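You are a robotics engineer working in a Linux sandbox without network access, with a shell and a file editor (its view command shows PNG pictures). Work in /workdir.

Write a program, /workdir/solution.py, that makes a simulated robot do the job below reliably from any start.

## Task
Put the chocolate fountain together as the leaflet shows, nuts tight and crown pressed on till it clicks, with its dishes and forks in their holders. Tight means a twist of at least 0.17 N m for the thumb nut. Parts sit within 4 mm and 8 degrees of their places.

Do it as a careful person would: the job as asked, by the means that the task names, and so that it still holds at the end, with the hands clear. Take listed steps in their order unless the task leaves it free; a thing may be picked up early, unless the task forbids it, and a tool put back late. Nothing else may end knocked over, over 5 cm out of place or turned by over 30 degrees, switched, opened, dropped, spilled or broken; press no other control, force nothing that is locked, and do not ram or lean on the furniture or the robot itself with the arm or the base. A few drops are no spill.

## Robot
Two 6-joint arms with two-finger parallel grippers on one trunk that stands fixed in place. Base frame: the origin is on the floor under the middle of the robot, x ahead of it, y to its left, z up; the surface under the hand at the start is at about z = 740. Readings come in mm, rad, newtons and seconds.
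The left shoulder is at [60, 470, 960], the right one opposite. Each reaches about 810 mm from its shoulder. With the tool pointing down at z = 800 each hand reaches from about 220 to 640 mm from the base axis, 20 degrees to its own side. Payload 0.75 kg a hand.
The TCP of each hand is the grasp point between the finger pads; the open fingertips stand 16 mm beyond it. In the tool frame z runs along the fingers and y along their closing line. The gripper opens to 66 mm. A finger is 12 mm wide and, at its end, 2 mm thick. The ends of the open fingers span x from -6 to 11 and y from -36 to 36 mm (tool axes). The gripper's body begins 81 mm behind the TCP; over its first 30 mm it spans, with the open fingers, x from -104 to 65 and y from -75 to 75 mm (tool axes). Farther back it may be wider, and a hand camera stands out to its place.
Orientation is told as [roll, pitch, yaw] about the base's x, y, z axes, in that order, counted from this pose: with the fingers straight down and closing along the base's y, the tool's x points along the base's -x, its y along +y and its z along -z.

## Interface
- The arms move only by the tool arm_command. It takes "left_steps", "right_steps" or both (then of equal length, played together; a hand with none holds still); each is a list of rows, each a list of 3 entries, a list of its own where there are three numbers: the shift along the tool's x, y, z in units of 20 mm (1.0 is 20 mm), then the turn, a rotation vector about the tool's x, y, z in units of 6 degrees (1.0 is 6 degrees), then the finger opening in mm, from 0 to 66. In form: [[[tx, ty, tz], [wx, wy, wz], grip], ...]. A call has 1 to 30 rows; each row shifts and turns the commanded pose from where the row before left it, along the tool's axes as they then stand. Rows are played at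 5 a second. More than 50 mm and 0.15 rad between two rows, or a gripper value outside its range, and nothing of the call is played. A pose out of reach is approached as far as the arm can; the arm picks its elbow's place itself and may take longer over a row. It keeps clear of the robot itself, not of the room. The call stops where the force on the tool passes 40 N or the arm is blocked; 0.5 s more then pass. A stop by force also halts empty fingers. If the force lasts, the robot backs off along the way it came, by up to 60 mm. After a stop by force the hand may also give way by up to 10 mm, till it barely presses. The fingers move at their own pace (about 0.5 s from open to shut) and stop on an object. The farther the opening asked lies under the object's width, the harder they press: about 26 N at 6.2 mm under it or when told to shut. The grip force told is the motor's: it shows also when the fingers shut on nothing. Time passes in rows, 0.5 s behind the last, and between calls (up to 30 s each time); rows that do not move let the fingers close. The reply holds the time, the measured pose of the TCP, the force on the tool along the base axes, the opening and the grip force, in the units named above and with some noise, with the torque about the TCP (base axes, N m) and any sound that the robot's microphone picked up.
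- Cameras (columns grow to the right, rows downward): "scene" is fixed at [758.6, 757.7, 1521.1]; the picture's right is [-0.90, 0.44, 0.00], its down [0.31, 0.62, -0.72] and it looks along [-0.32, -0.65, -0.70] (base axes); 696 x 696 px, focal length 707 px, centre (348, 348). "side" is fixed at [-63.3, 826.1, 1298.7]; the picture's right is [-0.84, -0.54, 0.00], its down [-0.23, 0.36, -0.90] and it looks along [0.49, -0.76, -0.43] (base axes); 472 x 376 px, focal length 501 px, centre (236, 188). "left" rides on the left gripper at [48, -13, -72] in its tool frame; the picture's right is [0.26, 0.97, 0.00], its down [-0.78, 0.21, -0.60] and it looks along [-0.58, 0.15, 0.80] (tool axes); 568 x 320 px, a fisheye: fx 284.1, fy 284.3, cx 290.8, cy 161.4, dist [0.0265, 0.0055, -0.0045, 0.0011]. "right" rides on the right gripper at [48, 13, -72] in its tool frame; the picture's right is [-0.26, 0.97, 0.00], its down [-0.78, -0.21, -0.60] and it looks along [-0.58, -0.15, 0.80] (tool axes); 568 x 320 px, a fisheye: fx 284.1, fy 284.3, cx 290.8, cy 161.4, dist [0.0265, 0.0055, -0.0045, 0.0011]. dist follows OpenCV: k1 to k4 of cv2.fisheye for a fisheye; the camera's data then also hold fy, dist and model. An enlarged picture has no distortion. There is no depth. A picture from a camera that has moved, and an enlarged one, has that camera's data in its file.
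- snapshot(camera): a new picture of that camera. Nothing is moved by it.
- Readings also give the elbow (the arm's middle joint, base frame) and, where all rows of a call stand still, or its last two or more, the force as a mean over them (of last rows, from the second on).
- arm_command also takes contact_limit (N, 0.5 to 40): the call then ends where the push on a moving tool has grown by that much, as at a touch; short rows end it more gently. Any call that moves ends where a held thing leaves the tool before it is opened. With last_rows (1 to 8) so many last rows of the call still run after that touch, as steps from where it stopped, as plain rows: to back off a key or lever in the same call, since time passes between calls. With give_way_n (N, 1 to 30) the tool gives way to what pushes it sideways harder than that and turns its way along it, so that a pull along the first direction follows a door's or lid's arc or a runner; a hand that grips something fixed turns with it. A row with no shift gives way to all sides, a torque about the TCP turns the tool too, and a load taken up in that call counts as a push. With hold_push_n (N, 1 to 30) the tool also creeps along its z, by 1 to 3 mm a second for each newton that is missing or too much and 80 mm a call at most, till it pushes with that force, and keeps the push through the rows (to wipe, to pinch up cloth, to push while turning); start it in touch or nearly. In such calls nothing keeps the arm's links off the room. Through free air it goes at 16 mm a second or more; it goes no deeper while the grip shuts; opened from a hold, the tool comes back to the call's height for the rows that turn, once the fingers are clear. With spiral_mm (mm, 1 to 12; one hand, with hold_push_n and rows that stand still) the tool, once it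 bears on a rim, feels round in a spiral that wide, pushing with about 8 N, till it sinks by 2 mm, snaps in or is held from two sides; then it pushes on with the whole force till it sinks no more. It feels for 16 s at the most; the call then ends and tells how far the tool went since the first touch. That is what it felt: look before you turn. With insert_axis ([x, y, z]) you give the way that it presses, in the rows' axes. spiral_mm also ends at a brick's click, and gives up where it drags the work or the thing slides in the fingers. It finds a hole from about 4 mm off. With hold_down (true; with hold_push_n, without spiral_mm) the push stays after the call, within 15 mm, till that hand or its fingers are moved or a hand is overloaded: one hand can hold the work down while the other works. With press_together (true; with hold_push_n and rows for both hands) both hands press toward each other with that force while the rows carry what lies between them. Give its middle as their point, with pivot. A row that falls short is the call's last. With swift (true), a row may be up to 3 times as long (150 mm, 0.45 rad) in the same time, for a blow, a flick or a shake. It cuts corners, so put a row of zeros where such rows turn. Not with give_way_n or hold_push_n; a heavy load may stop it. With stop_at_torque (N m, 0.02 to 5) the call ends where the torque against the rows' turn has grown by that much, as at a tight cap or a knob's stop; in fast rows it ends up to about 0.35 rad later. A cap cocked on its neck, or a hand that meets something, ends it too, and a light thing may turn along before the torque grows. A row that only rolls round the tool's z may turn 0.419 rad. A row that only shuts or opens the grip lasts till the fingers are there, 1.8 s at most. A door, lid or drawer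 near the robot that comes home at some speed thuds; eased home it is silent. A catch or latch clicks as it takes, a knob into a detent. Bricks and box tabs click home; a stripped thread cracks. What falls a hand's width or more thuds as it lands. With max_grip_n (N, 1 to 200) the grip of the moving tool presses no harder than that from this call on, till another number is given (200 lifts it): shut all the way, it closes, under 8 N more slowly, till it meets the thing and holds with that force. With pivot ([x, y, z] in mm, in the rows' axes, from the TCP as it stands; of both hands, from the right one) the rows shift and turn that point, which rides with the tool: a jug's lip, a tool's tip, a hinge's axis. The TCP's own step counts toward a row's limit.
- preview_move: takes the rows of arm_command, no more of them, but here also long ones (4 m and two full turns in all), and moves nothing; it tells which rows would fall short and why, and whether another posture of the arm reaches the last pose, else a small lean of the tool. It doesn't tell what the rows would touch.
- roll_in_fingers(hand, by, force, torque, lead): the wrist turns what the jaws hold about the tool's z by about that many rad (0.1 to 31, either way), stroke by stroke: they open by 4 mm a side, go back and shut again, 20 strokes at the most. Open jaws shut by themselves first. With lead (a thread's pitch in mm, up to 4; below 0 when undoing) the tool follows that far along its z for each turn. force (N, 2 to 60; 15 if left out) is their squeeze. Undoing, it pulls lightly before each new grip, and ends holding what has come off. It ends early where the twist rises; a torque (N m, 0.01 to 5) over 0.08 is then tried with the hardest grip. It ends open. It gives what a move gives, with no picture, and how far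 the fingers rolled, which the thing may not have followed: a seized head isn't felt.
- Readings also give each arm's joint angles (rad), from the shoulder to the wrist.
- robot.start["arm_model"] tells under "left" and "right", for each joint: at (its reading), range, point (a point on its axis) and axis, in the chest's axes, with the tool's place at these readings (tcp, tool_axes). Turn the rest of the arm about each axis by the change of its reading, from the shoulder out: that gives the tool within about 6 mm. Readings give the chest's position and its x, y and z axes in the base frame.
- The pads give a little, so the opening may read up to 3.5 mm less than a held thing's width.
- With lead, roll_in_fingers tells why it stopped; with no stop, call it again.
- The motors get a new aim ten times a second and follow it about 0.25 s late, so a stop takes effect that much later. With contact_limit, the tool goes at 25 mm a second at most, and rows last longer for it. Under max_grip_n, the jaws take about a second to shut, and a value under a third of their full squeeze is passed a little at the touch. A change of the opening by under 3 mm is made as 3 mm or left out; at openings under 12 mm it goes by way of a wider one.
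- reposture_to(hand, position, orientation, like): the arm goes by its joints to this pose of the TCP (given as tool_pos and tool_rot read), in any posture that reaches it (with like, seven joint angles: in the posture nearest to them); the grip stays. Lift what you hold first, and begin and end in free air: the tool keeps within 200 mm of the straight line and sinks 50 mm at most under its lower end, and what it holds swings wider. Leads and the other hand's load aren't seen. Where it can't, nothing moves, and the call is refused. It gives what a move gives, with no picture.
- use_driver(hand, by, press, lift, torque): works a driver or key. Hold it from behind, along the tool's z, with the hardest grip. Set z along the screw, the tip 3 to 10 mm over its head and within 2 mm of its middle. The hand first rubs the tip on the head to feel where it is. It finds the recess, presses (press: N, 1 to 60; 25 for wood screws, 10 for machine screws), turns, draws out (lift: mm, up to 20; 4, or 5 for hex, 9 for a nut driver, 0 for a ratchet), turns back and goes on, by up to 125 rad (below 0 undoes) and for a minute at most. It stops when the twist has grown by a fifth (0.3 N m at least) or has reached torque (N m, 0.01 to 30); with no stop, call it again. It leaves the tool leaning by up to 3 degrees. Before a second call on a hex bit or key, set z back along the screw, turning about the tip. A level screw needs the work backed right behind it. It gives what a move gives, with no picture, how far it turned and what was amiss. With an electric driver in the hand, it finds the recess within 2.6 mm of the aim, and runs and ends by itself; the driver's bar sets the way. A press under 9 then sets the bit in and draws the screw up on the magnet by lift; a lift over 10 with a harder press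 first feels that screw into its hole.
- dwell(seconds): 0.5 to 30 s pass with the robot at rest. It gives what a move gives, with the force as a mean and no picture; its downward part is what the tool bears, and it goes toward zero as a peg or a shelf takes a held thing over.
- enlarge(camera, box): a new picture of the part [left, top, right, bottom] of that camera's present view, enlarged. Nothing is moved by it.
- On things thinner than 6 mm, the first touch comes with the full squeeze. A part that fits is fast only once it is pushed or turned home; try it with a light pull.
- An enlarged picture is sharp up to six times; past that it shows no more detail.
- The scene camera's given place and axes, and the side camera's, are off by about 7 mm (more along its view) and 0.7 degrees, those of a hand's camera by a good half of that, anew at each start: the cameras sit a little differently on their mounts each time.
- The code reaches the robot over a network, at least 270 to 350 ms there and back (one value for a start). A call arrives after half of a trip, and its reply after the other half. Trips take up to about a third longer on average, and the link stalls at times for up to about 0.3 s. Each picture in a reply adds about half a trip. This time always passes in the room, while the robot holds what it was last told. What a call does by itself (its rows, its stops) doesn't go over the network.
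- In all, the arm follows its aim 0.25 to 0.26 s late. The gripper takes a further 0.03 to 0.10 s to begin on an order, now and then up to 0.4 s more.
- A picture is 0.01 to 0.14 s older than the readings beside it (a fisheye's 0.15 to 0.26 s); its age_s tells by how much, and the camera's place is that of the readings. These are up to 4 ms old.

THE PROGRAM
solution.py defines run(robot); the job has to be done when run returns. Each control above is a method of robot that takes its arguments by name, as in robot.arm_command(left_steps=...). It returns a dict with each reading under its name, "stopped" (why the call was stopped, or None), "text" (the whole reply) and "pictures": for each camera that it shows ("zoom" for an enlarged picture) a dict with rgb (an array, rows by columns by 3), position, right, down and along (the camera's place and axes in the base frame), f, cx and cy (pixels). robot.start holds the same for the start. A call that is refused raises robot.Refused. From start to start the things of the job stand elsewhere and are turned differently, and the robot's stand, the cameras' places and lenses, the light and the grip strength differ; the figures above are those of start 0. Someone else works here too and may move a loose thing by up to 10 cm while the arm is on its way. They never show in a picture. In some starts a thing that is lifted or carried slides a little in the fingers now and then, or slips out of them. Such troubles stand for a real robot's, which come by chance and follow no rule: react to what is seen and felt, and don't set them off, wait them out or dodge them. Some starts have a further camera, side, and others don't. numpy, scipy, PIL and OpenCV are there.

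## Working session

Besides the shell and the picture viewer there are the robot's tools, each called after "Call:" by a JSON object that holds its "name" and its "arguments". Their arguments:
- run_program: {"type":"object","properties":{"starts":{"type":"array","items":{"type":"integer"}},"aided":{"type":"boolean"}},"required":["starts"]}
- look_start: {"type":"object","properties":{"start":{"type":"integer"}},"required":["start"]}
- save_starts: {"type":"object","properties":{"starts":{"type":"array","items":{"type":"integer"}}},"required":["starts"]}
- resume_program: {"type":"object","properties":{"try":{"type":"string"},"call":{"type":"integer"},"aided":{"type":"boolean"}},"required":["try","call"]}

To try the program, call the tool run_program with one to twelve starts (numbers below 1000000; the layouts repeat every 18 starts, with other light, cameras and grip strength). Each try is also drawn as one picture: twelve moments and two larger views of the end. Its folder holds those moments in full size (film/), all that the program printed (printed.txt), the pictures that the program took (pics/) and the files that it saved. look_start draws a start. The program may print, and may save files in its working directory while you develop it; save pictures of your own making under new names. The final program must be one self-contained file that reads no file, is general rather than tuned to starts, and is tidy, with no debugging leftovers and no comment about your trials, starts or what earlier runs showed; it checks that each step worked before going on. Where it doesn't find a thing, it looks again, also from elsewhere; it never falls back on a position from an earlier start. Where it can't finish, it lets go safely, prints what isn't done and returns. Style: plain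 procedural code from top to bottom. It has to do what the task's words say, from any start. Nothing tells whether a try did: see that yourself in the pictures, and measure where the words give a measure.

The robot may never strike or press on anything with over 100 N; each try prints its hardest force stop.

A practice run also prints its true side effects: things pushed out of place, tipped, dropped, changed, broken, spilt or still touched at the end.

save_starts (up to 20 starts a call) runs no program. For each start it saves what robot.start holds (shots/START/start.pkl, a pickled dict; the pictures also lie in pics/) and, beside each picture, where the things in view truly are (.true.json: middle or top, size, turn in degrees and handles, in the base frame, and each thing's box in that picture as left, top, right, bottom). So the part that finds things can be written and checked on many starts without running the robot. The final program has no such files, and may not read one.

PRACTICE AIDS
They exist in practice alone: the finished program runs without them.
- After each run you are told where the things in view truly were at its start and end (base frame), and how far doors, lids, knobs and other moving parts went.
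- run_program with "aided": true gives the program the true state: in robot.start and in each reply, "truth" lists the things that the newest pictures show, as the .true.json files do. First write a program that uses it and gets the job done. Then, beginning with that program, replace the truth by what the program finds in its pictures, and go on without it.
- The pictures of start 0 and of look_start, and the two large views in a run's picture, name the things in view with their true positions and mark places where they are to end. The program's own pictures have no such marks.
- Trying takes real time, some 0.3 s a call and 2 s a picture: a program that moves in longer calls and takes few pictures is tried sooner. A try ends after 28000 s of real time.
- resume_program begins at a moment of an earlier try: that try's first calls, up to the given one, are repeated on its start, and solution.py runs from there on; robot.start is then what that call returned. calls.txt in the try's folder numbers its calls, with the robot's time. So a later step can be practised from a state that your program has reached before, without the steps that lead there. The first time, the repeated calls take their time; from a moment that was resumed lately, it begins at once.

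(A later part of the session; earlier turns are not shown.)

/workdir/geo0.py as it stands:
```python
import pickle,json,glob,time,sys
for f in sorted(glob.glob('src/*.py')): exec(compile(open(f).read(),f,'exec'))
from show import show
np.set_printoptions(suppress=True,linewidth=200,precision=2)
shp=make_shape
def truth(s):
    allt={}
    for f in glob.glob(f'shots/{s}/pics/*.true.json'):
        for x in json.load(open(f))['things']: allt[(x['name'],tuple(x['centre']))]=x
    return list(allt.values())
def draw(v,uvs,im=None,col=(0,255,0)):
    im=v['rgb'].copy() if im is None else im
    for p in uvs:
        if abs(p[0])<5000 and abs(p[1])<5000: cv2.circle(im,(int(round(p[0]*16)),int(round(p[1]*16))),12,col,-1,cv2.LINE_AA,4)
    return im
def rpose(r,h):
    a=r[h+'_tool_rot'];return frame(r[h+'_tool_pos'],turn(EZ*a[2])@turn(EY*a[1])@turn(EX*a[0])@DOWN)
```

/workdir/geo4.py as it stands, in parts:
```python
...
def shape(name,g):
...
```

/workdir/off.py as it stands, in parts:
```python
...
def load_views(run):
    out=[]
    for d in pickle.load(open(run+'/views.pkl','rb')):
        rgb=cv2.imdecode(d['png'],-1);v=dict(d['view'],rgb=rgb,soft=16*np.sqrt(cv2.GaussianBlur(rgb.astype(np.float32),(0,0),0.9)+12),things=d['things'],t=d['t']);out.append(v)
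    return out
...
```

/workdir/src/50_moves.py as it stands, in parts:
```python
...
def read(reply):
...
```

```bash
cd /workdir && cat src/85_seating* src/88_fastening* src/90_job*; cat dev/lib.py dev/full.py dev/res.py
```

```text
# ---------------------------------------------------------------- seating a held thing

def difference(pose, start, about):
    """The shift of a point and the turn about it that take one pose to another."""
    move = pose @ inverse(start)
    return np.append(carry(move, about) - about, turn_of(move[:3, :3]))


def measure(thing, goal, hands=()):
    """Refine a thing's pose against the fountain's fixed parts, in all views that show it; tells whether any did."""
    points = np.vstack([extent(thing, 25), extent(thing, 25, goal)])
    views = fixed_views(points) + [view for view in (look(hand, points) for hand in hands) if view is not None]
    about, shape, spread = thing["pose"][:3, 3], SHAPES[thing["name"]], np.repeat([2, 2 * RAD], 3)
    weight, pull = np.diag(1 / spread ** 2), np.zeros(6)
    for view in views:
        doubt = 2.5 if view["name"] in HANDS else 0.5
        wobble = [doubt] * 3 + [doubt / 300] * 3
        reaches = np.geomspace(max(doubt, 1.2), max(0.4, 1.5 / px_per_mm(view, about)), 4)
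        scene = fit(fixed_parts(thing), np.eye(4), [view], wobble, about, reaches, loose_screens())
        if scene["found"] < 0.25 and scene["count"] > 100 and view["name"] not in HANDS:
            raise Trouble("the fountain is not where it was")
        if scene["found"] < 0.4:
            say("  scene fails", view["name"], scene["found"], scene["count"])
            scene.update(pose=np.eye(4), cov=np.diag(wobble) ** 2)
        note_scene(view, scene, thing)
        view["pose"] = inverse(scene["pose"]) @ view["pose"]
        view["screens"] = [(s, inverse(scene["pose"]) @ pose) for s, pose in view["screens"]]
        own = fit([(shape, np.eye(4))], thing["pose"], [view], 1.5 * spread, about, np.append(3, reaches), thing_screens(thing))
        note("measure", thing, view, own)
        if own["found"] > 0.5 and own["count"] > 15:
            trust = np.linalg.inv(own["cov"] + scene["cov"])
            weight, pull = weight + trust, pull + trust @ difference(own["pose"], thing["pose"], about)
    thing["pose"] = nudged(thing["pose"], np.linalg.solve(weight, pull), about)
    say("MEASURED", thing["name"], (thing["pose"] - goal)[:3, 3], thing["pose"][:2, 2] / RAD, pull.any())
    return pull.any()


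def measure_held(hand, goal):
    thing = arms[hand]["holds"]
    if measure(thing, goal, [hand]):
        thing["in hand"] = inverse(tool_pose(hand)) @ thing["pose"]
    else:
        find_in_hand(hand)


def tool_for(hand, pose, height=0.0):
    """The tool's pose that puts the held thing some height above a pose."""
    return shifted(pose, EZ * height) @ inverse(arms[hand]["holds"]["in hand"])


def hover(hand, goal, height, slack, tries):
    settle(hand, tool_for(hand, goal, height), slack, arms[hand]["holds"]["in hand"][:3, 3], tries)


def carry_over(hand, goal, descent):
    """Carry the held thing to above a goal; gives the goal, turned about the vertical to suit the arm."""
    thing = arms[hand]["holds"]
    yaws = KINDS[thing["name"]]["yaws"]
    for _ in range(3):
        sat = thing["in hand"]
        costs = costs_round(hand, thing, goal, inverse(sat), descent, release_opening(thing)) + 0.15 * (yaws > 0)
        if thing["name"] in TWOFOLD:
            costs[np.abs(np.sin(yaws)) > 0.01] = np.inf
        if np.isinf(costs.min()):
            raise Trouble("the %s sits badly in the %s hand" % (thing["name"], hand))
        goal = turned(goal, EZ * yaws[costs.argmin()], carry(goal, SHAPES[thing["name"]]["middle"]))
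        travel(hand, angles_for(hand, tool_for(hand, goal, descent)))
        find_in_hand(hand)
        if norm(difference(thing["in hand"], sat, PAD) * np.repeat([1, 60], 3)) < 4:
            break
    return goal


def feel_in(hand, goal, rim, play):
    """Try lightly where a held thing slips over an edge that lies rim above its goal, the likeliest place first."""
    thing = arms[hand]["holds"]
    places = move_grid((EX, 3, 0.15), (EY, 3, 0.15))
    apart = norm(places[:, None] - places, axis=2)
    belief = 1 / (1 + norm(places, axis=1) ** 2 / 0.6) ** 2.5
    for _ in range(5):
        aim = shifted(goal, places[(np.exp(-apart ** 2 / 0.5) @ belief).argmax()])
        hover(hand, aim, rim + 2.5, max(play, 0.6), 3)
        before = thing["pose"].copy()
        glide(hand, tool_for(hand, aim, rim - 7), 3, free=False)
        off = (thing["pose"] - goal)[:3, 3]
        say("peck aim", (aim - goal)[:2, 3], "hover", (before - goal)[:3, 3], "got", off, force(hand))
        if off[2] < rim - 3:
            return True
        belief *= 1 - 0.8 * np.exp(-(norm((places - off)[:, :2], axis=1) / play) ** 4)
    return False


def is_seated(thing, goal):
    off, loose = (thing["pose"] - goal)[:3, 3], thing["name"] in SLENDER
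    return abs(off[2]) < 2 and norm(off[:2]) < (5 if loose else 2.8) and lean_of(thing["pose"]) < (7 if loose else 3.5) * RAD


def seat(hand, goal, descent, rim, play):
    """Bring the held thing from above over an edge that fits it with some play, and down to its goal."""
    thing, goal = arms[hand]["holds"], carry_over(hand, goal, descent)
    for _ in range(4):
        measure_held(hand, goal)
        glide(hand, tool_for(hand, goal, rim + 5), 8)
        hover(hand, goal, rim + 5, 1.5, 1)
        measure_held(hand, goal)
        if feel_in(hand, goal, rim, play):
            for _ in range(2):
                glide(hand, tool_for(hand, goal, -3), 4, free=False)
                measure_held(hand, goal)
                if is_seated(thing, goal):
                    return goal
        glide(hand, tool_for(hand, goal, descent), 5, free=False)
        find_in_hand(hand)
    raise Trouble("the %s does not go home" % thing["name"])


def set_down(hand, spot):
    """Park the held thing on the mat or, if it is slender, in a hole."""
    thing = arms[hand]["holds"]
    if thing["name"] in SLENDER:
        seat(hand, spot, RISE + 5, 40, 2)
    else:
        spot = carry_over(hand, spot, 35)
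        glide(hand, tool_for(hand, spot, 5), 6)
        hover(hand, spot, 5, 1.5, 1)
        glide(hand, tool_for(hand, spot, -1), 3, free=False)
        thing["pose"] = upright(carry(thing["pose"], SHAPES[thing["name"]]["middle"]) * [1, 1, 0], yaw_of(thing["pose"]))
        thing["in hand"] = inverse(tool_pose(hand)) @ thing["pose"]
    let_go(hand)


# ---------------------------------------------------------------- nuts and crown

STIFFNESS = np.array([200, 260, 260, 80, 110, 15])
NUT_OPEN, NUT_SHUT, NUT_START, TIGHT = 31, 16, 84, 0.18


def nut_grip(nut, heading):
    x, y, z = nut["pose"][:3, 3]
    return upright((x, y, 0), heading * RAD) @ pinch(34, max(z + 5, 85))


def stroke_headings(hand, nut):
    """The headings of a clockwise stroke, in the gap between the bowl's rim and the tower and within the arm's reach."""
    headings = [h for h in np.arange(23, -24, -2) - 90 * SIDE[hand] if within_range(angles_for(hand, nut_grip(nut, h))) > 0.08]
    if len(headings) < 10:
        raise Trouble("the %s hand cannot turn its nut" % hand)
    return np.linspace(headings[0], headings[-1], 7)


def swing_round(hand, nut, headings, opening, free=False):
    """Swing the fingers about a nut's axis; gives how far the joints end short of their goal."""
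    path = [angles_for(hand, nut_grip(nut, heading)) for heading in headings[1:]]
    follow(hand, path, opening, free, rest=False)
    return path[-1] - arms[hand]["q"]


def stroke(hand, nut, back, forth):
    """Open and swing back, then grip the nut and swing it on; gives the twist that the wrist feels at the end."""
    miss = swing_round(hand, nut, back, NUT_OPEN)
    arms[hand]["aim"] = arms[hand]["aim"] - 0.3 * miss
    m0 = miss_of(hand, nut_grip(nut, back[-1]), CORNER)[0]
    end = swing_round(hand, nut, forth, NUT_SHUT)
    twist = -np.dot(link["reply"][hand + "_wrist_torque"], tool_pose(hand)[:3, 2])
    say('stroke', m0, miss_of(hand, nut_grip(nut, forth[-1]), CORNER)[0], 'w', arms[hand]['width'], 'lag %.1f tw %.2f' % (end[5] * 1000, twist), [x[1] for x in tru('nut') if x[0][2] > 800])
    if abs(arms[hand]["width"] - KINDS["nut"]["width"]) > 3.5:
        raise Trouble("the %s hand has lost hold of its nut" % hand)
    return twist


def find_on_stud(hand, nut):
    view = look(hand, extent(nut, 6))
    best = seek(view, nut, nut["pose"], across(4), [1.5, 1.5, 1, 0.3 * RAD, 0.3 * RAD, 1e-4], 1.0)
    note("screw", nut, view, best)
    if best["found"] < 0.5:
        raise Trouble("the %s nut is not seen on its stud" % hand)
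    nut["pose"] = frame(best["pose"][:3, 3])


def tighten(hand, nut):
    """Run a nut down its stud, stroke by stroke, at last with short ones till the fingers slip; tells whether it felt tight."""
    headings = stroke_headings(hand, nut)
    travel(hand, angles_for(hand, backed(nut_grip(nut, headings[-1]), STAND_OFF)), NUT_OPEN)
    glide(hand, backed(nut_grip(nut, headings[-1]), 20), 8)
    find_on_stud(hand, nut)
    glide(hand, nut_grip(nut, headings[-1]), 5)
    for way in (-1, 1) * 3:
        swing_round(hand, nut, headings[::way], NUT_OPEN, True)
    twists, loaded = [], 0
    for _ in range(22):
        low, at = nut["pose"][2, 3] < FLANGE_TOP + 1.5, 6
        for start, end in [(0, 3), (1, 4), (2, 5), (3, 6)] if low else [(0, 6)] * 6:
            twists.append(stroke(hand, nut, headings[start:at + 1][::-1], headings[start:end + 1]))
            at = end
        grip_at(hand, NUT_OPEN)
        find_on_stud(hand, nut)
        loaded = loaded + 1 if low and np.mean(twists[-4:]) > 0.1 else 0
        tight = loaded >= 2 and sorted(twists[-8:])[-2] > TIGHT
        if tight or loaded >= 6:
            glide(hand, backed(tool_pose(hand), STAND_OFF), 8)
            return tight
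    raise Trouble("the %s nut does not run down its stud" % hand)


def press_home(hand, crown):
    """Press on the crown's top with shut fingers, harder and harder, until it clicks."""
    top = carry(crown["pose"], (0, 0, 46))
    out = top - carry(stand_of(hand), SHOULDER[hand])
    R = tool_axes(np.arctan2(out[1], out[0]), 42 * RAD)
    M = frame(top - R @ CORNER, R)
    grip_at(hand, 0)
    travel(hand, angles_for(hand, shifted(M, EZ * 25)))
    glide(hand, shifted(M, EZ * 6), 6)
    settle(hand, shifted(M, EZ * 6), 1, CORNER, 2)
    q = angles_for(hand, M)
    rest = q + lag(hand, q, 0)
    per_newton = -joint_rates(hand, q, carry(links(hand, q)[2], CORNER))[2] / 1000 / STIFFNESS
    for push in (0, 5, 9, 13, 17, 21, 25, 29):
        send(hand, [rest + push * per_newton] * 2)
        say('press', push, carry(tool_pose(hand), CORNER) - top, force(hand))
        if has_clicked():
            break
    send(hand, [rest + push * per_newton * share for share in (0.7, 0.35, 0)])
    glide(hand, shifted(M, EZ * 30), 8)
    if not has_clicked():
        raise Trouble("the crown does not click")


def has_clicked():
    return "snap" in link["heard"] or "click" in link["heard"]


# ---------------------------------------------------------------- the job

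def step(name, on, at, descent, rim, play):
    """A part's place on what carries it; it comes down from descent above, past an edge at rim with some play."""
    return {"name": name, "on": on, "at": at, "descent": descent, "rim": rim, "play": play, "thing": None, "finished": False}


STEPS = [step("bowl", "base", (0, 0, MOTOR_TOP), 35, 22, 0.55), step("tower", "base", (0, 0, MOTOR_TOP + 3), 35, 19, 0.55),
         *[step("nut", "base", (*p, NUT_START), 25, 8, 0.4) for p in STUDS], step("auger", "tower", (0, 0, 2.7), 182, 167, 1.5),
         step("large tier", "tower", (0, 0, 44.2), 158, 36, 1), step("medium tier", "tower", (0, 0, 80.2), 122, 36, 1),
         step("small tier", "tower", (0, 0, 116.2), 86, 33, 1), step("crown", "tower", (0, 0, 160.2), 42, 10, 0.6),
         *[step("dish", "base", (*p, TRAY_TOP), 30, 8, 1.2) for p in RINGS],
         *[step("fork", "base", (*SOCKETS[k], TRAY_TOP), 55, 40, 2) for k in (2, 3, 1, 0)]]


def goal_of(step):
    return frame(carry(named(step["on"])[0]["pose"], step["at"]))


def candidates_for(step):
    """The things that could go to a step's place: any fork, but else the one that lies farthest to its side."""
    survey()
    free = [t for t in named(step["name"]) if not t.get("done")]
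    if not free:
        raise Trouble("the %s is not to be found" % step["name"])
    if step["name"] != "fork":
        free = [max(free, key=lambda t: t["pose"][1, 3] * np.sign(step["at"][1]))]
    if step["name"] in TWOFOLD + ("nut",):
        look_from_above(free[0])
    return free


def put_in_place(step):
    """Fetch a part, by way of a parking spot if no hand can do it at once, and seat it."""
    goal, candidates = goal_of(step), candidates_for(step)
    for _ in range(3):
        plan = plan_direct(candidates, goal, step["descent"])
        direct = plan[0] < CRAMPED
        if not direct:
            plan = plan_relay(candidates, goal, step["descent"])
        if plan[0] >= CRAMPED:
            break
        _, grasp, spot, hand, thing = plan
        say("PLAN", step["name"], hand, "direct" if direct else "relay", "%.1f" % plan[0], thing["pose"][:3, 3], spot[:3, 3])
        if thing["name"] in SLENDER:
            park(OTHER[hand])
            find_lean(thing)
        take(hand, thing, grasp)
        if direct:
            link["heard"] = ""
            goal = seat(hand, goal, step["descent"], step["rim"], step["play"])
            let_go(hand)
            measure(thing, goal, [hand])
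            if not is_seated(thing, goal):
                raise Trouble("the %s has not stayed in its place" % thing["name"])
            thing.update(done=True, landmark=thing["name"] in TWOFOLD)
            step.update(thing=thing, hand=hand)
            return
        set_down(hand, spot)
        candidates = [thing]
    raise Trouble("no hand can bring the %s to its place" % step["name"])


def work_on(step):
    follow_base()
    if step["thing"] is None:
        put_in_place(step)
        checkpoint("%02dp" % [s is step for s in STEPS].index(True))
    if step["name"] == "nut":
        hand = "left" if step["at"][1] > 0 else "right"
        if not tighten(hand, step["thing"]):
            print("The %s nut is as tight as the fingers can make it, which may be too little." % hand)
        park(hand)
        follow_base()
        for name in TWOFOLD:
            measure(named(name)[0], named(name)[0]["pose"])
    if step["name"] == "crown" and not has_clicked():
        press_home(step["hand"], step["thing"])
    park(step["hand"])
    step["finished"] = True


def free_hand(hand):
    """After a mishap: put down what a hand still holds, draw it back and park it."""
    arm = arms[hand]
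    thing = arm["holds"]
    if thing is not None and not is_holding(hand):
        arm["holds"] = None
        forget(thing)
    elif thing is not None:
        spots = [frame(thing["taken from"][:3, 3])] if thing["name"] in SLENDER else free_spots(thing)
        costs = [costs_round(hand, thing, spot, inverse(thing["in hand"]), RISE, release_opening(thing)).min() for spot in spots]
        set_down(hand, spots[int(np.argmin(costs))])
    if clearance(hand, arm["q"], riding_points(hand), obstacles(hand)) < 15:
        grip_at(hand, max(arm["width"] + 7, 33))
        glide(hand, backed(tool_pose(hand), 50), 8)
    park(hand)


def clear_hands():
    for hand in arms:
        for _ in range(3):
            try:
                free_hand(hand)
                break
            except Trouble as trouble:
                print("While clearing the %s hand: %s" % (hand, trouble))


def assemble():
    for step in STEPS:
        for _ in range(6):
            try:
                if not step["finished"]:
                    work_on(step)
                    checkpoint("%02d" % [s is step for s in STEPS].index(True))
                break
            except Trouble as trouble:
                say("TROUBLE", trouble)
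                clear_hands()
        else:
            return


def run(robot):
    try:
        get_bearings(robot)
        checkpoint("cal")
        assemble()
    except Trouble as trouble:
        print("Stopped:", trouble)
    clear_hands()
    undone = [step["name"] for step in STEPS if not step["finished"]]
    print("Not done: " + ", ".join(undone) if undone else "The fountain is complete.")
import pickle, time, os, sys, base64, re
np.set_printoptions(suppress=True, linewidth=200, precision=2)
DEV = {'n': 0, 'calls': 0, 'views': [], 'verbose': False}
def now(): return link['reply']['time_s']
class Enough(BaseException): pass
def say(*a):
    print('[%.0f]' % now(), *a)
    if a[0] == 'TROUBLE':
        DEV['troubles'] = DEV.get('troubles', 99) - 1
        if DEV['troubles'] < 0: checkpoint('trouble'); raise Enough
def ptxt(M): return '%s lean %s yaw %.2f' % (M[:3, 3], M[:2, 2] / RAD, yaw_of(M) / RAD)
def draw(im, uvs, col=(0, 255, 0)):
    for p in uvs:
        if abs(p[0]) < 5000 and abs(p[1]) < 5000: cv2.circle(im, (int(round(p[0] * 16)), int(round(p[1] * 16))), 12, col, -1, cv2.LINE_AA, 4)
    return im
def snap(view, parts, tag, screens=()):
    im = (255 * (view['rgb'] / 255) ** 0.75).astype(np.uint8)
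    for k, (s, M) in enumerate(parts): draw(im, seen_edges(view, s, M, list(screens) + [p for i, p in enumerate(parts) if i != k])[1])
    DEV['n'] += 1; os.makedirs('ov', exist_ok=True)
    cv2.imwrite('ov/%03d_%s_%s.jpg' % (DEV['n'], view.get('name'), tag.replace(' ', '_')), im[..., ::-1])
_look = look
def look(name, points=None):
    v = _look(name, points)
    if v is not None:
        v['id'] = len(DEV['views'])
        DEV['views'].append({'id': v['id'], 't': now(), 'name': name, 'png': cv2.imencode('.png', v['rgb'])[1], 'view': {k: x for k, x in v.items() if k not in ('rgb', 'soft')},
                             'things': [(t['name'], t['pose'].copy()) for t in things]})
    return v
_find_camera = find_camera
def find_camera(view, doubt):
    b = _find_camera(view, doubt)
    if b and not DEV['verbose']: pass
    elif b: say('cam', view['name'], 'v%d' % view['id'], 'found %.2f n %d' % (b['found'], b['count']), 'shift', carry(b['pose'], [0, 0, 70]) - [0, 0, 70], turn_of(b['pose'][:3, :3]) / RAD)
    else: say('cam', view['name'], 'v%d' % view['id'], 'FAILED')
    snap(view, fixed_parts(), 'cam', loose_screens())
    return b
class Counting:
    def __init__(s, robot): s.r = robot; s.start = robot.start; s.Refused = robot.Refused
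    def __getattr__(s, k):
        f = getattr(s.r, k)
        def g(**kw):
            r = f(**kw); DEV['calls'] += 1
            odd = [l for l in r['text'].split('\n') if l and not re.match(r'(time_s|left_|right_|chest |(left|right) joints allow|truth|stopped)', l)]
            if odd and k not in ('enlarge', 'snapshot'): print('   TEXT', [l[:160] for l in odd], [x for x in r if not re.match('left|right|chest|time_s|text|stopped|pictures|truth', x)])
            return r
        return g
def checkpoint(tag):
    cams = {k: {a: b for a, b in v.items() if not isinstance(a, tuple) and a != 'soft'} for k, v in cameras.items()}
    pickle.dump((arms, things, cams, DEV['calls'], link['reply']['time_s'], STEPS, link['heard']), open('cp_%s.pkl' % tag, 'wb')); say('CHECKPOINT', tag, 'call', DEV['calls'])
def restore(robot, path):
    a, t, c, n, _, *more = pickle.load(open(path, 'rb'))
    if more:
        for mine, old in zip(STEPS, more[0]): mine.update({k: v for k, v in old.items() if k in ('thing', 'finished', 'hand')})
        link['heard'] = more[1]
    arms.update(a); things.extend(t); cameras.update(c); link['robot'] = robot; DEV['calls'] = n
    link['reply'] = {'time_s': _}
NAMES = {'fountain bowl': 'bowl', 'fountain tower': 'tower', 'fountain auger': 'auger', 'large fountain tier': 'large tier', 'medium fountain tier': 'medium tier',
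         'small fountain tier': 'small tier', 'sprinkle dish': 'dish', 'dipping fork': 'fork', 'thumb nut': 'nut', 'fountain crown': 'crown'}
def things_from_truth(start):
    import json, glob
    T = {}
    for f in glob.glob('/workdir/shots/%d/pics/*.true.json' % (start % 18)):
        for x in json.load(open(f))['things']: T[x['name'], tuple(x['centre'])] = x
    B = np.array([x['centre'] for x in T.values() if x['name'] == 'fountain base'][0], float); B[2] = 752
    for x in T.values():
        if x['name'] in NAMES:
            n = NAMES[x['name']]; p = np.array(x['centre']) - B; p[2] = 0
            things.append({'name': n, 'pose': upright(p, (x['yaw'] + 90) * RAD)})
job = run
def run(robot):
    try: main(Counting(robot))
    except Enough: print('ENOUGH')
    finally: pickle.dump(DEV['views'], open('views.pkl', 'wb'))
def rep(tag, thing, vb):
    view, b = vb
    say(tag, view['name'], 'v%d' % view['id'], 'found %.2f n %d' % (b['found'], b['count']), ptxt(b['pose']), 'sd', np.sqrt(np.diag(b['cov']))[:3], np.sqrt(np.diag(b['cov']))[3:] / RAD)
    snap(view, [(SHAPES[thing['name']], b['pose'])], tag, thing_screens(thing))
def force(h): return np.array(link['reply'][h + '_ft_force'])
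def note(tag, thing, view, b): rep(tag + ' ' + thing['name'], thing, (view, b))
def ext(t, cam='scene'):
    v = look(cam, extent(t, 15)); rep('ext', t, (v, fit([(SHAPES[t['name']], np.eye(4))], t['pose'], [v], [3, 3, 3, .05, .05, .05], screens=thing_screens(t))))
def note_scene(view, b, thing):
    c = thing['pose'][:3, 3]
    say('  scene', view['name'], 'found %.2f n %d' % (b['found'], b['count']), carry(b['pose'], c) - c, 'sd', np.sqrt(np.diag(b['cov']))[:3])
    snap(view, [(s, b['pose'] @ M) for s, M in fixed_parts(thing)], 'scene', loose_screens())
def brief(on=True):
    global note, note_scene
    def note(tag, thing, view, b):
        if tag != 'measure' or b['found'] < .6: say(tag, thing['name'], view['name'], 'o%d %.2f n%d' % (DEV['n'] + 1, b['found'], b['count']), ptxt(b['pose']))
        snap(view, [(SHAPES[thing['name']], b['pose'])], tag, thing_screens(thing))
    def note_scene(view, b, thing): pass
def tq(h): return np.array(link['reply'][h+'_wrist_torque'])
def heading_of(M): return np.arctan2(-M[0,1],M[1,1])
def tru(name):
    return [{k:v for k,v in x.items() if k not in('box','name','size')} for x in link['reply'].get('truth',[]) if name in x['name']]
def tru(name):
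    return [(x['centre'], x['yaw'], x['tilt'], x['foot_top_z']) for x in link['reply'].get('truth',[]) if name in x['name']]
def jt(h):
    q=arms[h]['q'];M=links(h,q)[2];J=joint_rates(h,q,M[:3,3]);r=link['reply']
    return J[:3].T@np.array(r[h+'_ft_force'])/1000+J[3:].T@np.array(r[h+'_wrist_torque'])
brief()
def main(robot):
    DEV['troubles'] = 3
    job(robot)
brief()
def main(robot):
    import json
    cfg = json.load(open('/workdir/resume.json'))
    restore(robot, cfg['cp']); read(robot.start) if 'left_tool_pos' in robot.start else None
    if 'exec' in cfg: exec(open(cfg['exec']).read(), globals())
    DEV['troubles'] = cfg.get('troubles', 0)
    del STEPS[cfg.get('last', 99) + 1:]
    try: assemble()
    finally: checkpoint('end')
    if cfg.get('clear', True): clear_hands()
    print('undone', [s['name'] for s in STEPS if not s['finished']])
```

```bash
cd /workdir && cat off.py t16.py dry.py; sed -n '/CHECKPOINT 10 /,$p' runs/033_start0/printed.txt | cut -c1-170
```

```text
# offline helpers: fake calibrated arms
exec(open('geo0.py').read())
def fake(base=(515,30)):
    for hand in HANDS:
        m=frame([48.4,-13.1*SIDE[hand],-72.5],turn(np.array([-31.14,-23.87,72.47] if hand=='left' else [-25.83,-33.38,100.84])*RAD))
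        arms[hand]={"stand":frame((-base[0],-base[1],-752)),"errors":np.zeros(22),"cov":np.diag(ERROR_SPREAD**2),"grip":66.,"holds":None,"mount":m,"q":PARKED[hand],"width":66.,
        "sag": np.array([0, -0.026, -0.012, 0, 0, 0]), "rub": np.array([0.003, 0.021, 0.011, 0.003, 0.003, 0.003])}
    things.clear();things.extend({"name": name, "pose": frame(p), "landmark": True} for name, p in (("base", (0, 0, 0)), ("rack", (145, 0, 0))))
NAMES = {'fountain bowl': 'bowl', 'fountain tower': 'tower', 'fountain auger': 'auger', 'large fountain tier': 'large tier', 'medium fountain tier': 'medium tier',
         'small fountain tier': 'small tier', 'sprinkle dish': 'dish', 'dipping fork': 'fork', 'thumb nut': 'nut', 'fountain crown': 'crown'}
def layout(s):
    T=truth(s);B=np.array([x['centre'] for x in T if x['name']=='fountain base'][0],float);B[2]=752;fake(B[:2])
    for x in T:
        if x['name'] in NAMES:
            p=np.array(x['centre'])-B;p[2]=0 if p[0]>-214 else -12
            things.append({'name':NAMES[x['name']],'pose':upright(p,(x['yaw']+90)*RAD)})
def load_views(run):
    out=[]
    for d in pickle.load(open(run+'/views.pkl','rb')):
        rgb=cv2.imdecode(d['png'],-1);v=dict(d['view'],rgb=rgb,soft=16*np.sqrt(cv2.GaussianBlur(rgb.astype(np.float32),(0,0),0.9)+12),things=d['things'],t=d['t']);out.append(v)
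    return out
def overlay(v,parts,screens=(),gam=.75):
    im=(255*(v['rgb']/255)**gam).astype(np.uint8)
    for k,(s,M) in enumerate(parts): draw(v,seen_edges(v,s,M,list(screens)+[p for i,p in enumerate(parts) if i!=k])[1],im)
    return im
exec(open('off.py').read())
V=load_views('runs/033_start0')
ims=[]
for v in V:
    if 1705<v['t']<1960 and v['name'] in('side','scene'):
        F=[p for n,p in v['things'] if n=='fork' and p[2,3]>45]
        if not F: continue
        p=F[0][:3,3];c=project(v,p);s=px_per_mm(v,p)
        if not in_picture(v,c) or hidden_in(v,p[None],[(SHAPES[n],M) for n,M in v['things'] if n!='fork'])[0]: continue
        k=330/(50*s);A=np.array([[k,0,165-k*c[0]],[0,k,165-k*c[1]]])
        im=cv2.warpAffine((255*(v['rgb']/255)**.7).astype(np.uint8),A,(330,330),flags=cv2.INTER_CUBIC)
        cv2.circle(im,(165,165),1,(0,255,0),-1);cv2.putText(im,'%s %d s%.1f'%(v['name'],v['t'],s),(3,14),0,.5,(255,255,0))
        ims.append(im)
ims=ims[:8];ims+=[0*ims[0]]*(8-len(ims))
cv2.imwrite('pics/m2.png',np.vstack([np.hstack(ims[:4]),np.hstack(ims[4:8])])[...,::-1])
exec(open('off.py').read())
def say(*a):
    if a[0] in('PLAN','TROUBLE'): print('  ',*a)
def note(*a):pass
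def checkpoint(t):pass
def force(h):return 0
CL={'min':99}
def send(hand,aims,grips=None,may_stop=False,**o):
    a=arms[hand];a['aim']=a['q']=np.array(aims[-1])
    if grips is not None: a['width']=a['grip']=float(np.ravel(grips)[-1])
    if a['holds'] is not None: a['holds']['pose']=tool_pose(hand)@a['holds']['in hand'];a['width']=KINDS[a['holds']['name']]['width']
    CL['rows']=CL.get('rows',0)+len(aims)+4
def lag(*a):return 0
def look_closely(h,t,d):CL['t']=t
def grip_at(h,o,f=200):
    arms[h]['width']=o if o else KINDS[CL['t']['name']]['width'];return arms[h]['width']
def find_in_hand(h):pass
def find_lean(t):pass
def survey():pass
def follow_base():pass
def measure(t,g,h=()):
    if not any(arms[k]['holds'] is t for k in HANDS): t['pose']=g.copy()
    return True
def is_seated(t,g):return True
def look(*a):return None
def grey_patches(*a):return []
def seek(v,t,p,*a,**k):return {'pose':p,'found':1,'count':99}
def best_yaw(v,t,p):return p
def accept(*a):pass
def tighten(hand,nut):
    H=stroke_headings(hand,nut);travel(hand, angles_for(hand, backed(nut_grip(nut, H[-1]), STAND_OFF)), NUT_OPEN);nut['pose'][2,3]=78;print('   strokes',H[[0,-1]])
def has_clicked():
    CL['c']=not CL.get('c',True);return CL['c']
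_ph=press_home
def press_home(h,c):
    global has_clicked
    k=has_clicked;has_clicked=lambda:True
    try:_ph(h,c)
    finally:has_clicked=k
for s in eval(sys.argv[1]):
    layout(s);t0=time.time();CL['rows']=0;print('start',s)
    T=truth(s);B=np.array([x['centre'] for x in T if x['name']=='fountain base'][0],float);B[2]=752
    for x in T:
        if x['name']=='thumb nut' and x['tilt']>10:
            c=np.array(x['centre'])-B;n=min(named('nut'),key=lambda t:norm(t['pose'][:2,3]-c[:2]));R=turn(-EY*x['tilt']*RAD);n['pose']=frame(c-R@[0,0,7],R)
    for t in things:
        if t['name'] in SLENDER: t['pose']=frame(t['pose'][:3,3])
    for st in STEPS: st.update(thing=None,finished=False)
    assemble();clear_hands()
    print(' undone',[st['name'] for st in STEPS if not st['finished']],'%.0fs'%(time.time()-t0),'rows',CL['rows'])
[1649] CHECKPOINT 10 call 854
[1649] BASE 0.78 688 [ 0.01  0.02 -0.  ] lean [-0. -0.] yaw 0.00
[1649] PLAN fork left relay 2.6 [149.04 130.7   -0.  ] [ -64. -124.   12.]
[1649] lean fork scene o170 0.89 n121 [148.86 130.69   0.02] lean [ 0.02 -0.29] yaw 0.00
[1649] lean fork side o171 0.95 n69 [148.52 130.02   0.04] lean [ 0.42 -0.5 ] yaw -0.00
[1688] close fork left o172 0.81 n93 [148.9  128.71   0.39] lean [0.03 0.12] yaw 0.00
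[1691] close fork left o173 0.84 n95 [149.07 128.32   1.04] lean [-0.05  0.24] yaw 0.00
[1697] miss [1.69 2.23 1.15] width 10.8
[1700] held fork left o174 0.66 n65 [159.42 130.33  57.78] lean [-5.93  0.18] yaw -0.19
[1711] held fork left o175 0.76 n60 [ -63.52 -120.62   70.5 ] lean [ 1.42 -0.99] yaw -35.49
[1711] MEASURED fork [-1.2   2.1  59.66] [ 2.9  -1.03] True
[1718] MEASURED fork [-3.04  5.45 43.42] [ 1.94 -1.87] True
[1724] peck aim [0. 0.] hover [ 0.67 -0.28 44.1 ] got [-1.5   0.27 27.81] [-0.1 -0.3 -1.7]
[1727] MEASURED fork [ 1.04 -2.41  2.36] [-0.44  0.23] True
[1731] MEASURED fork [ 0.95 -2.25  2.41] [-0.07  0.14] True
[1737] held fork left o188 0.80 n60 [ -61.85 -124.94   66.3 ] lean [-0.92  0.42] yaw -34.85
[1737] MEASURED fork [-0.61  0.66 54.5 ] [ 0.63 -0.57] True
[1743] MEASURED fork [-1.04  0.48 44.72] [ 0.14 -0.22] True
[1748] peck aim [0. 0.] hover [-1.04  0.48 44.72] got [-1.51  0.46 31.38] [0.  0.1 0.1]
[1751] MEASURED fork [ 1.51 -1.13  0.26] [-0.33  0.28] True
[1758] PLAN fork right direct 1.1 [ -62.49 -125.13   12.26] [  64. -124.   12.]
[1778] lean fork scene o198 0.96 n32 [ -63.64 -124.71   12.24] lean [ 1.36 -1.97] yaw 0.01
[1778] lean fork side o199 0.97 n65 [ -62.63 -125.42   12.5 ] lean [ 0.67 -1.87] yaw 0.01
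[1788] close fork right o200 0.79 n95 [ -62.4  -125.53   11.61] lean [ 0.57 -2.23] yaw 0.01
[1791] close fork right o201 0.77 n98 [ -62.1  -125.2    12.03] lean [ 0.54 -2.46] yaw 0.01
[1797] miss [-0.15 -0.32  0.13] width 10.8
[1801] held fork right o202 0.82 n71 [ -55.96 -136.45   58.8 ] lean [-3.44  2.91] yaw -0.10
[1807] held fork right o203 0.85 n75 [  64.92 -119.09   69.18] lean [-0.49 -1.77] yaw -59.92
[1807] MEASURED fork [ 2.7   5.48 58.16] [-1.41 -2.8 ] True
[1814] MEASURED fork [ 0.87  1.66 45.06] [-0.22 -0.8 ] True
[1820] peck aim [0. 0.] hover [-0.73  0.01 42.3 ] got [ 2.47  2.58 39.98] [3.2 1.7 4.1]
[1825] peck aim [0. 0.] hover [-1.64 -1.09 42.18] got [ 2.28  2.25 40.27] [2.1 2.1 2.8]
[1831] peck aim [0. 0.] hover [-0.31  0.51 41.  ] got [ 0.5   3.25 40.26] [-0.9 -0.5  1.4]
[1834] peck aim [0. 0.] hover [ 0.48  0.43 44.72] got [ 0.46  2.06 40.15] [-0.1  1.1  3.2]
[1838] peck aim [ 0.   -0.15] hover [-1.56 -0.4  42.2 ] got [-0.81  1.37 39.94] [-0.7 -1.2  1.6]
[1841] held fork right o210 0.83 n71 [  61.06 -128.53   66.19] lean [1.86 2.94] yaw -60.11
[1841] measure fork side o212 0.56 n11 [  62.05 -128.27   67.38] lean [1.63 1.89] yaw -60.15
[1841] MEASURED fork [-1.46 -3.74 53.65] [0.93 1.25] True
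[1847] MEASURED fork [ 0.33  2.01 45.38] [-0.09 -0.06] True
[1854] peck aim [0. 0.] hover [ 0.43  0.42 43.28] got [ 0.69  3.16 40.04] [ 0.4 -0.6  4.1]
[1859] peck aim [0. 0.] hover [-1.58 -0.53 40.95] got [ 0.35 -0.8  34.98] [-3.2 -1.9 -0.5]
[1862] MEASURED fork [ 0.89 -0.41 -0.07] [-0.13  0.03] True
[1869] measure fork scene o220 0.23 n108 [  63.39 -124.06   11.85] lean [0.03 0.03] yaw -60.14
[1869] measure fork side o221 0.55 n6 [  65.01 -124.19   11.63] lean [0.31 0.63] yaw -60.14
[1869] measure fork right o222 0.52 n92 [  64.68 -125.92   14.4 ] lean [-1.93 -1.68] yaw -60.14
[1869] MEASURED fork [ 0.73 -1.31  1.58] [-1.67 -1.09] True
[1869] CHECKPOINT 11p call 966
[1878] CHECKPOINT 11 call 968
[1878] BASE 0.78 687 [ 0.06 -0.02 -0.  ] lean [-0. -0.] yaw 0.01
[1878] PLAN fork left direct 1.1 [147.52 190.67  -0.  ] [ -64. -124.   12.]
[1878] lean fork scene o223 0.88 n123 [147.97 190.58   0.04] lean [-2.01 -4.38] yaw -0.06
[1878] lean fork side o224 0.96 n67 [147.77 190.96  -0.04] lean [-1.44 -5.08] yaw -0.03
[1900] close fork left o225 0.77 n94 [147.19 189.68   0.35] lean [-1.88 -4.46] yaw -0.06
[1903] close fork left o226 0.85 n98 [147.11 189.34   0.78] lean [-1.9  -4.26] yaw -0.05
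[1911] miss [ 0.55 -0.33 -0.06] width 10.8
[1914] held fork left o227 0.81 n60 [151.33 187.31  51.18] lean [-3.26 -3.19] yaw -0.02
[1926] held fork left o228 0.82 n59 [ -64.17 -124.74   66.64] lean [-0.3   0.22] yaw 5.20
[1926] MEASURED fork [-2.79  0.74 55.29] [ 1.37 -0.81] True
[1933] MEASURED fork [ 0.38  0.51 46.32] [-0.02  0.  ] True
[1939] peck aim [0. 0.] hover [ 0.58  0.71 42.41] got [ 0.53  0.73 32.36] [ 1.5 -2.5  0.4]
[1942] MEASURED fork [ 2.02 -1.77  2.42] [-0.66 -0.13] True
[1946] MEASURED fork [ 1.97 -1.61  2.11] [0.05 0.21] True
[1952] held fork left o241 0.83 n56 [ -67.33 -121.72   62.87] lean [ 1.21 -0.51] yaw 5.14
[1952] MEASURED fork [-1.44  1.52 51.3 ] [ 0.78 -0.4 ] True
[1957] MEASURED fork [ 0.52 -0.26 44.76] [-0.27  0.09] True
[1962] peck aim [0. 0.] hover [ 0.52 -0.26 44.76] got [-1.03  0.29 32.82] [-0.3  1.3 -1.2]
[1965] MEASURED fork [ 0.04 -1.68  0.3 ] [-0.14  0.15] True
[1972] measure fork scene o251 0.03 n35 [ -63.93 -126.13   12.92] lean [-0.2  -0.92] yaw 4.82
[1972] measure fork side o252 0.25 n64 [ -64.61 -126.06   12.36] lean [0.01 0.18] yaw 4.82
[1972] measure fork left o253 0.19 n87 [ -64.34 -125.55   12.75] lean [-0.89  1.13] yaw 4.83
[1972] MEASURED fork [ 0.04 -1.68  0.3 ] [-0.14  0.15] False
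[1972] CHECKPOINT 12p call 1022
[1984] CHECKPOINT 12 call 1025
[1984] BASE 0.78 686 [-0.03  0.01 -0.  ] lean [-0. -0.] yaw -0.00
[1984] PLAN fork left direct 1.7 [150.52  70.7   -0.  ] [-64. 124.  12.]
[1984] lean fork scene o254 0.76 n122 [150.94  70.65   0.  ] lean [-1.58 -1.34] yaw -0.02
[1984] lean fork side o255 0.84 n68 [150.76  71.01  -0.07] lean [-1.48 -5.16] yaw -0.02
[1999] close fork left o256 0.42 n94 [148.54  67.52   1.42] lean [-2.3  -2.68] yaw -0.06
[1999] TROUBLE the fork is not where it was
[1999] CHECKPOINT trouble call 1031
[1999] CHECKPOINT end call 1031
ENOUGH
```

```bash
cd /workdir && ls runs/033_start0 runs/033_start0/pics | head -40; python3 - <<'E'
import json,glob
for s in (0,3,9):
  for f in sorted(glob.glob('shots/%d/pics/*scene*.true.json'%s)):
    d=json.load(open(f)); print(f,[k for k in d])
    for x in d['things']:
        if 'fork' in x['name'] or 'auger' in x['name']: print(x)
    for k in d:
        if k!='things': print(k,d[k])
E
```

```text
runs/033_start0:
calls.txt
cp_02.pkl
cp_03.pkl
cp_03p.pkl
cp_04.pkl
cp_04p.pkl
cp_05.pkl
cp_05p.pkl
cp_06.pkl
cp_06p.pkl
cp_07.pkl
cp_07p.pkl
cp_08.pkl
cp_08p.pkl
cp_09.pkl
cp_09p.pkl
cp_10.pkl
cp_10p.pkl
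cp_11.pkl
cp_11p.pkl
cp_12.pkl
cp_12p.pkl
cp_end.pkl
cp_trouble.pkl
film
film.png
ov
pics
printed.txt
solution.py
views.pkl

runs/033_start0/pics:
1000_zoom.json
1000_zoom.png
1014_zoom.json
1014_zoom.png
1015_zoom.json
1015_zoom.png
shots/0/pics/000_scene.true.json ['time_s', 'things']
{'name': 'fountain auger', 'centre': [660.0, -30.0, 845.0], 'size': [18.0, 18.0, 186.0], 'yaw': -90.0, 'tilt': 0, 'foot_top_z': [752.0, 938.0], 'box': [138, 271, 167, 357]}
{'name': 'dipping fork', 'centre': [658.0, 208.0, 831.0], 'size': [12.0, 12.0, 158.0], 'yaw': -90.0, 'tilt': 2, 'foot_top_z': [752.0, 910.0], 'box': [200, 404, 218, 478]}
{'name': 'dipping fork', 'centre': [660.0, 150.0, 831.0], 'size': [12.0, 12.0, 158.0], 'yaw': -90.0, 'tilt': 0, 'foot_top_z': [752.0, 910.0], 'box': [182, 373, 202, 444]}
{'name': 'dipping fork', 'centre': [658.0, 88.0, 831.0], 'size': [12.0, 12.0, 158.0], 'yaw': -90.0, 'tilt': 2, 'foot_top_z': [752.0, 910.0], 'box': [169, 340, 189, 413]}
{'name': 'dipping fork', 'centre': [659.0, 28.0, 831.0], 'size': [12.0, 12.0, 158.0], 'yaw': -90.0, 'tilt': 2, 'foot_top_z': [752.0, 910.0], 'box': [156, 312, 175, 384]}
time_s 0.0
shots/3/pics/000_scene.true.json ['time_s', 'things']
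{'name': 'fountain auger', 'centre': [660.0, -30.0, 845.0], 'size': [18.0, 18.0, 186.0], 'yaw': -90.0, 'tilt': 0, 'foot_top_z': [752.0, 938.0], 'box': [431, 331, 455, 394]}
{'name': 'dipping fork', 'centre': [659.0, 208.0, 831.0], 'size': [12.0, 12.0, 158.0], 'yaw': -90.0, 'tilt': 2, 'foot_top_z': [752.0, 910.0], 'box': [526, 240, 548, 293]}
{'name': 'dipping fork', 'centre': [660.0, 150.0, 831.0], 'size': [12.0, 12.0, 158.0], 'yaw': -90.0, 'tilt': 0, 'foot_top_z': [752.0, 910.0], 'box': [505, 264, 528, 317]}
{'name': 'dipping fork', 'centre': [659.0, 88.0, 831.0], 'size': [12.0, 12.0, 158.0], 'yaw': -90.0, 'tilt': 2, 'foot_top_z': [752.0, 910.0], 'box': [482, 289, 500, 341]}
{'name': 'dipping fork', 'centre': [659.0, 28.0, 831.0], 'size': [12.0, 12.0, 158.0], 'yaw': -90.0, 'tilt': 2, 'foot_top_z': [752.0, 910.0], 'box': [459, 316, 475, 365]}
time_s 0.0
shots/9/pics/000_scene.true.json ['time_s', 'things']
{'name': 'fountain auger', 'centre': [660.0, -80.0, 845.0], 'size': [18.0, 18.0, 186.0], 'yaw': -90.0, 'tilt': 0, 'foot_top_z': [752.0, 938.0], 'box': [302, 219, 313, 248]}
{'name': 'dipping fork', 'centre': [658.0, 158.0, 831.0], 'size': [12.0, 12.0, 158.0], 'yaw': -90.0, 'tilt': 2, 'foot_top_z': [752.0, 910.0], 'box': [195, 309, 211, 361]}
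{'name': 'dipping fork', 'centre': [660.0, 103.0, 831.0], 'size': [12.0, 12.0, 158.0], 'yaw': -90.0, 'tilt': 2, 'foot_top_z': [752.0, 910.0], 'box': [219, 290, 237, 341]}
{'name': 'dipping fork', 'centre': [658.0, 38.0, 831.0], 'size': [12.0, 12.0, 158.0], 'yaw': -90.0, 'tilt': 2, 'foot_top_z': [752.0, 910.0], 'box': [253, 268, 264, 322]}
{'name': 'dipping fork', 'centre': [658.0, -22.0, 831.0], 'size': [12.0, 12.0, 158.0], 'yaw': -90.0, 'tilt': 2, 'foot_top_z': [752.0, 910.0], 'box': [281, 250, 288, 303]}
time_s 0.0
```

```bash
cd /workdir && python3 - <<'E'
exec(open('off.py').read())
V=load_views('runs/033_start0')
for i,v in enumerate(V):
    if v['t']>1640: print(i,v['name'],int(v['t']),v['rgb'].shape[:2],end=' | ')
E
```

```text
189 scene 1649 (696, 696) | 190 side 1649 (376, 472) | 191 scene 1649 (696, 696) | 192 side 1649 (376, 472) | 193 left 1688 (568, 568) | 194 left 1691 (568, 568) | 195 left 1700 (568, 568) | 196 left 1711 (568, 568) | 197 scene 1711 (696, 696) | 198 side 1711 (376, 472) | 199 left 1711 (568, 568) | 200 scene 1717 (696, 696) | 201 side 1717 (376, 472) | 202 left 1717 (568, 568) | 203 scene 1726 (696, 696) | 204 side 1726 (376, 472) | 205 left 1726 (568, 568) | 206 scene 1730 (696, 696) | 207 side 1730 (376, 472) | 208 left 1730 (568, 568) | 209 left 1737 (568, 568) | 210 scene 1737 (696, 696) | 211 side 1737 (376, 472) | 212 left 1737 (568, 568) | 213 scene 1743 (696, 696) | 214 side 1743 (376, 472) | 215 left 1743 (568, 568) | 216 scene 1751 (696, 696) | 217 side 1751 (376, 472) | 218 left 1751 (568, 568) | 219 scene 1778 (696, 696) | 220 side 1778 (376, 472) | 221 right 1788 (568, 568) | 222 right 1791 (568, 568) | 223 right 1800 (568, 568) | 224 right 1807 (568, 568) | 225 scene 1807 (696, 696) | 226 side 1807 (376, 472) | 227 right 1807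 (568, 568) | 228 scene 1813 (696, 696) | 229 side 1813 (376, 472) | 230 right 1813 (568, 568) | 231 right 1840 (568, 568) | 232 scene 1840 (696, 696) | 233 side 1840 (376, 472) | 234 right 1840 (568, 568) | 235 scene 1847 (696, 696) | 236 side 1847 (376, 472) | 237 right 1847 (568, 568) | 238 scene 1862 (696, 696) | 239 side 1862 (376, 472) | 240 right 1862 (568, 568) | 241 scene 1869 (696, 696) | 242 side 1869 (376, 472) | 243 right 1869 (568, 568) | 244 scene 1878 (696, 696) | 245 side 1878 (376, 472) | 246 scene 1878 (696, 696) | 247 side 1878 (376, 472) | 248 left 1900 (568, 568) | 249 left 1903 (568, 568) | 250 left 1914 (568, 568) | 251 left 1926 (568, 568) | 252 scene 1926 (696, 696) | 253 side 1926 (376, 472) | 254 left 1926 (568, 568) | 255 scene 1932 (696, 696) | 256 side 1932 (376, 472) | 257 left 1932 (568, 568) | 258 scene 1942 (696, 696) | 259 side 1942 (376, 472) | 260 left 1942 (568, 568) | 261 scene 1946 (696, 696) | 262 side 1946 (376, 472) | 263 left 1946 (568, 568) | 264 left 1952 (568, 568) | 265 scene 1952 (696, 696) | 266 side 1952 (376, 472) | 267 left 1952 (568, 568) | 268 scene 1957 (696, 696) | 269 side 1957 (376, 472) | 270 left 1957 (568, 568) | 271 scene 1965 (696, 696) | 272 side 1965 (376, 472) | 273 left 1965 (568, 568) | 274 scene 1971 (696, 696) | 275 side 1971 (376, 472) | 276 left 1971 (568, 568) | 277 scene 1984 (696, 696) | 278 side 1984 (376, 472) | 279 scene 1984 (696, 696) | 280 side 1984 (376, 472) | 281 left 1999 (568, 568) | 
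```

```bash
cd /workdir && python3 - <<'E'
exec(open('off.py').read())
V=load_views('runs/033_start0')
ims=[]
for i in (248,249,250,276,281,243):
    v=V[i]; im=(255*(v['rgb']/255)**.7).astype(np.uint8); cv2.putText(im,str(i),(3,14),0,.5,(255,255,0)); ims.append(im)
cv2.imwrite('pics/m2.png',np.vstack([np.hstack(ims[:3]),np.hstack(ims[3:6])])[...,::-1])
E
```

```text
(no output)
```

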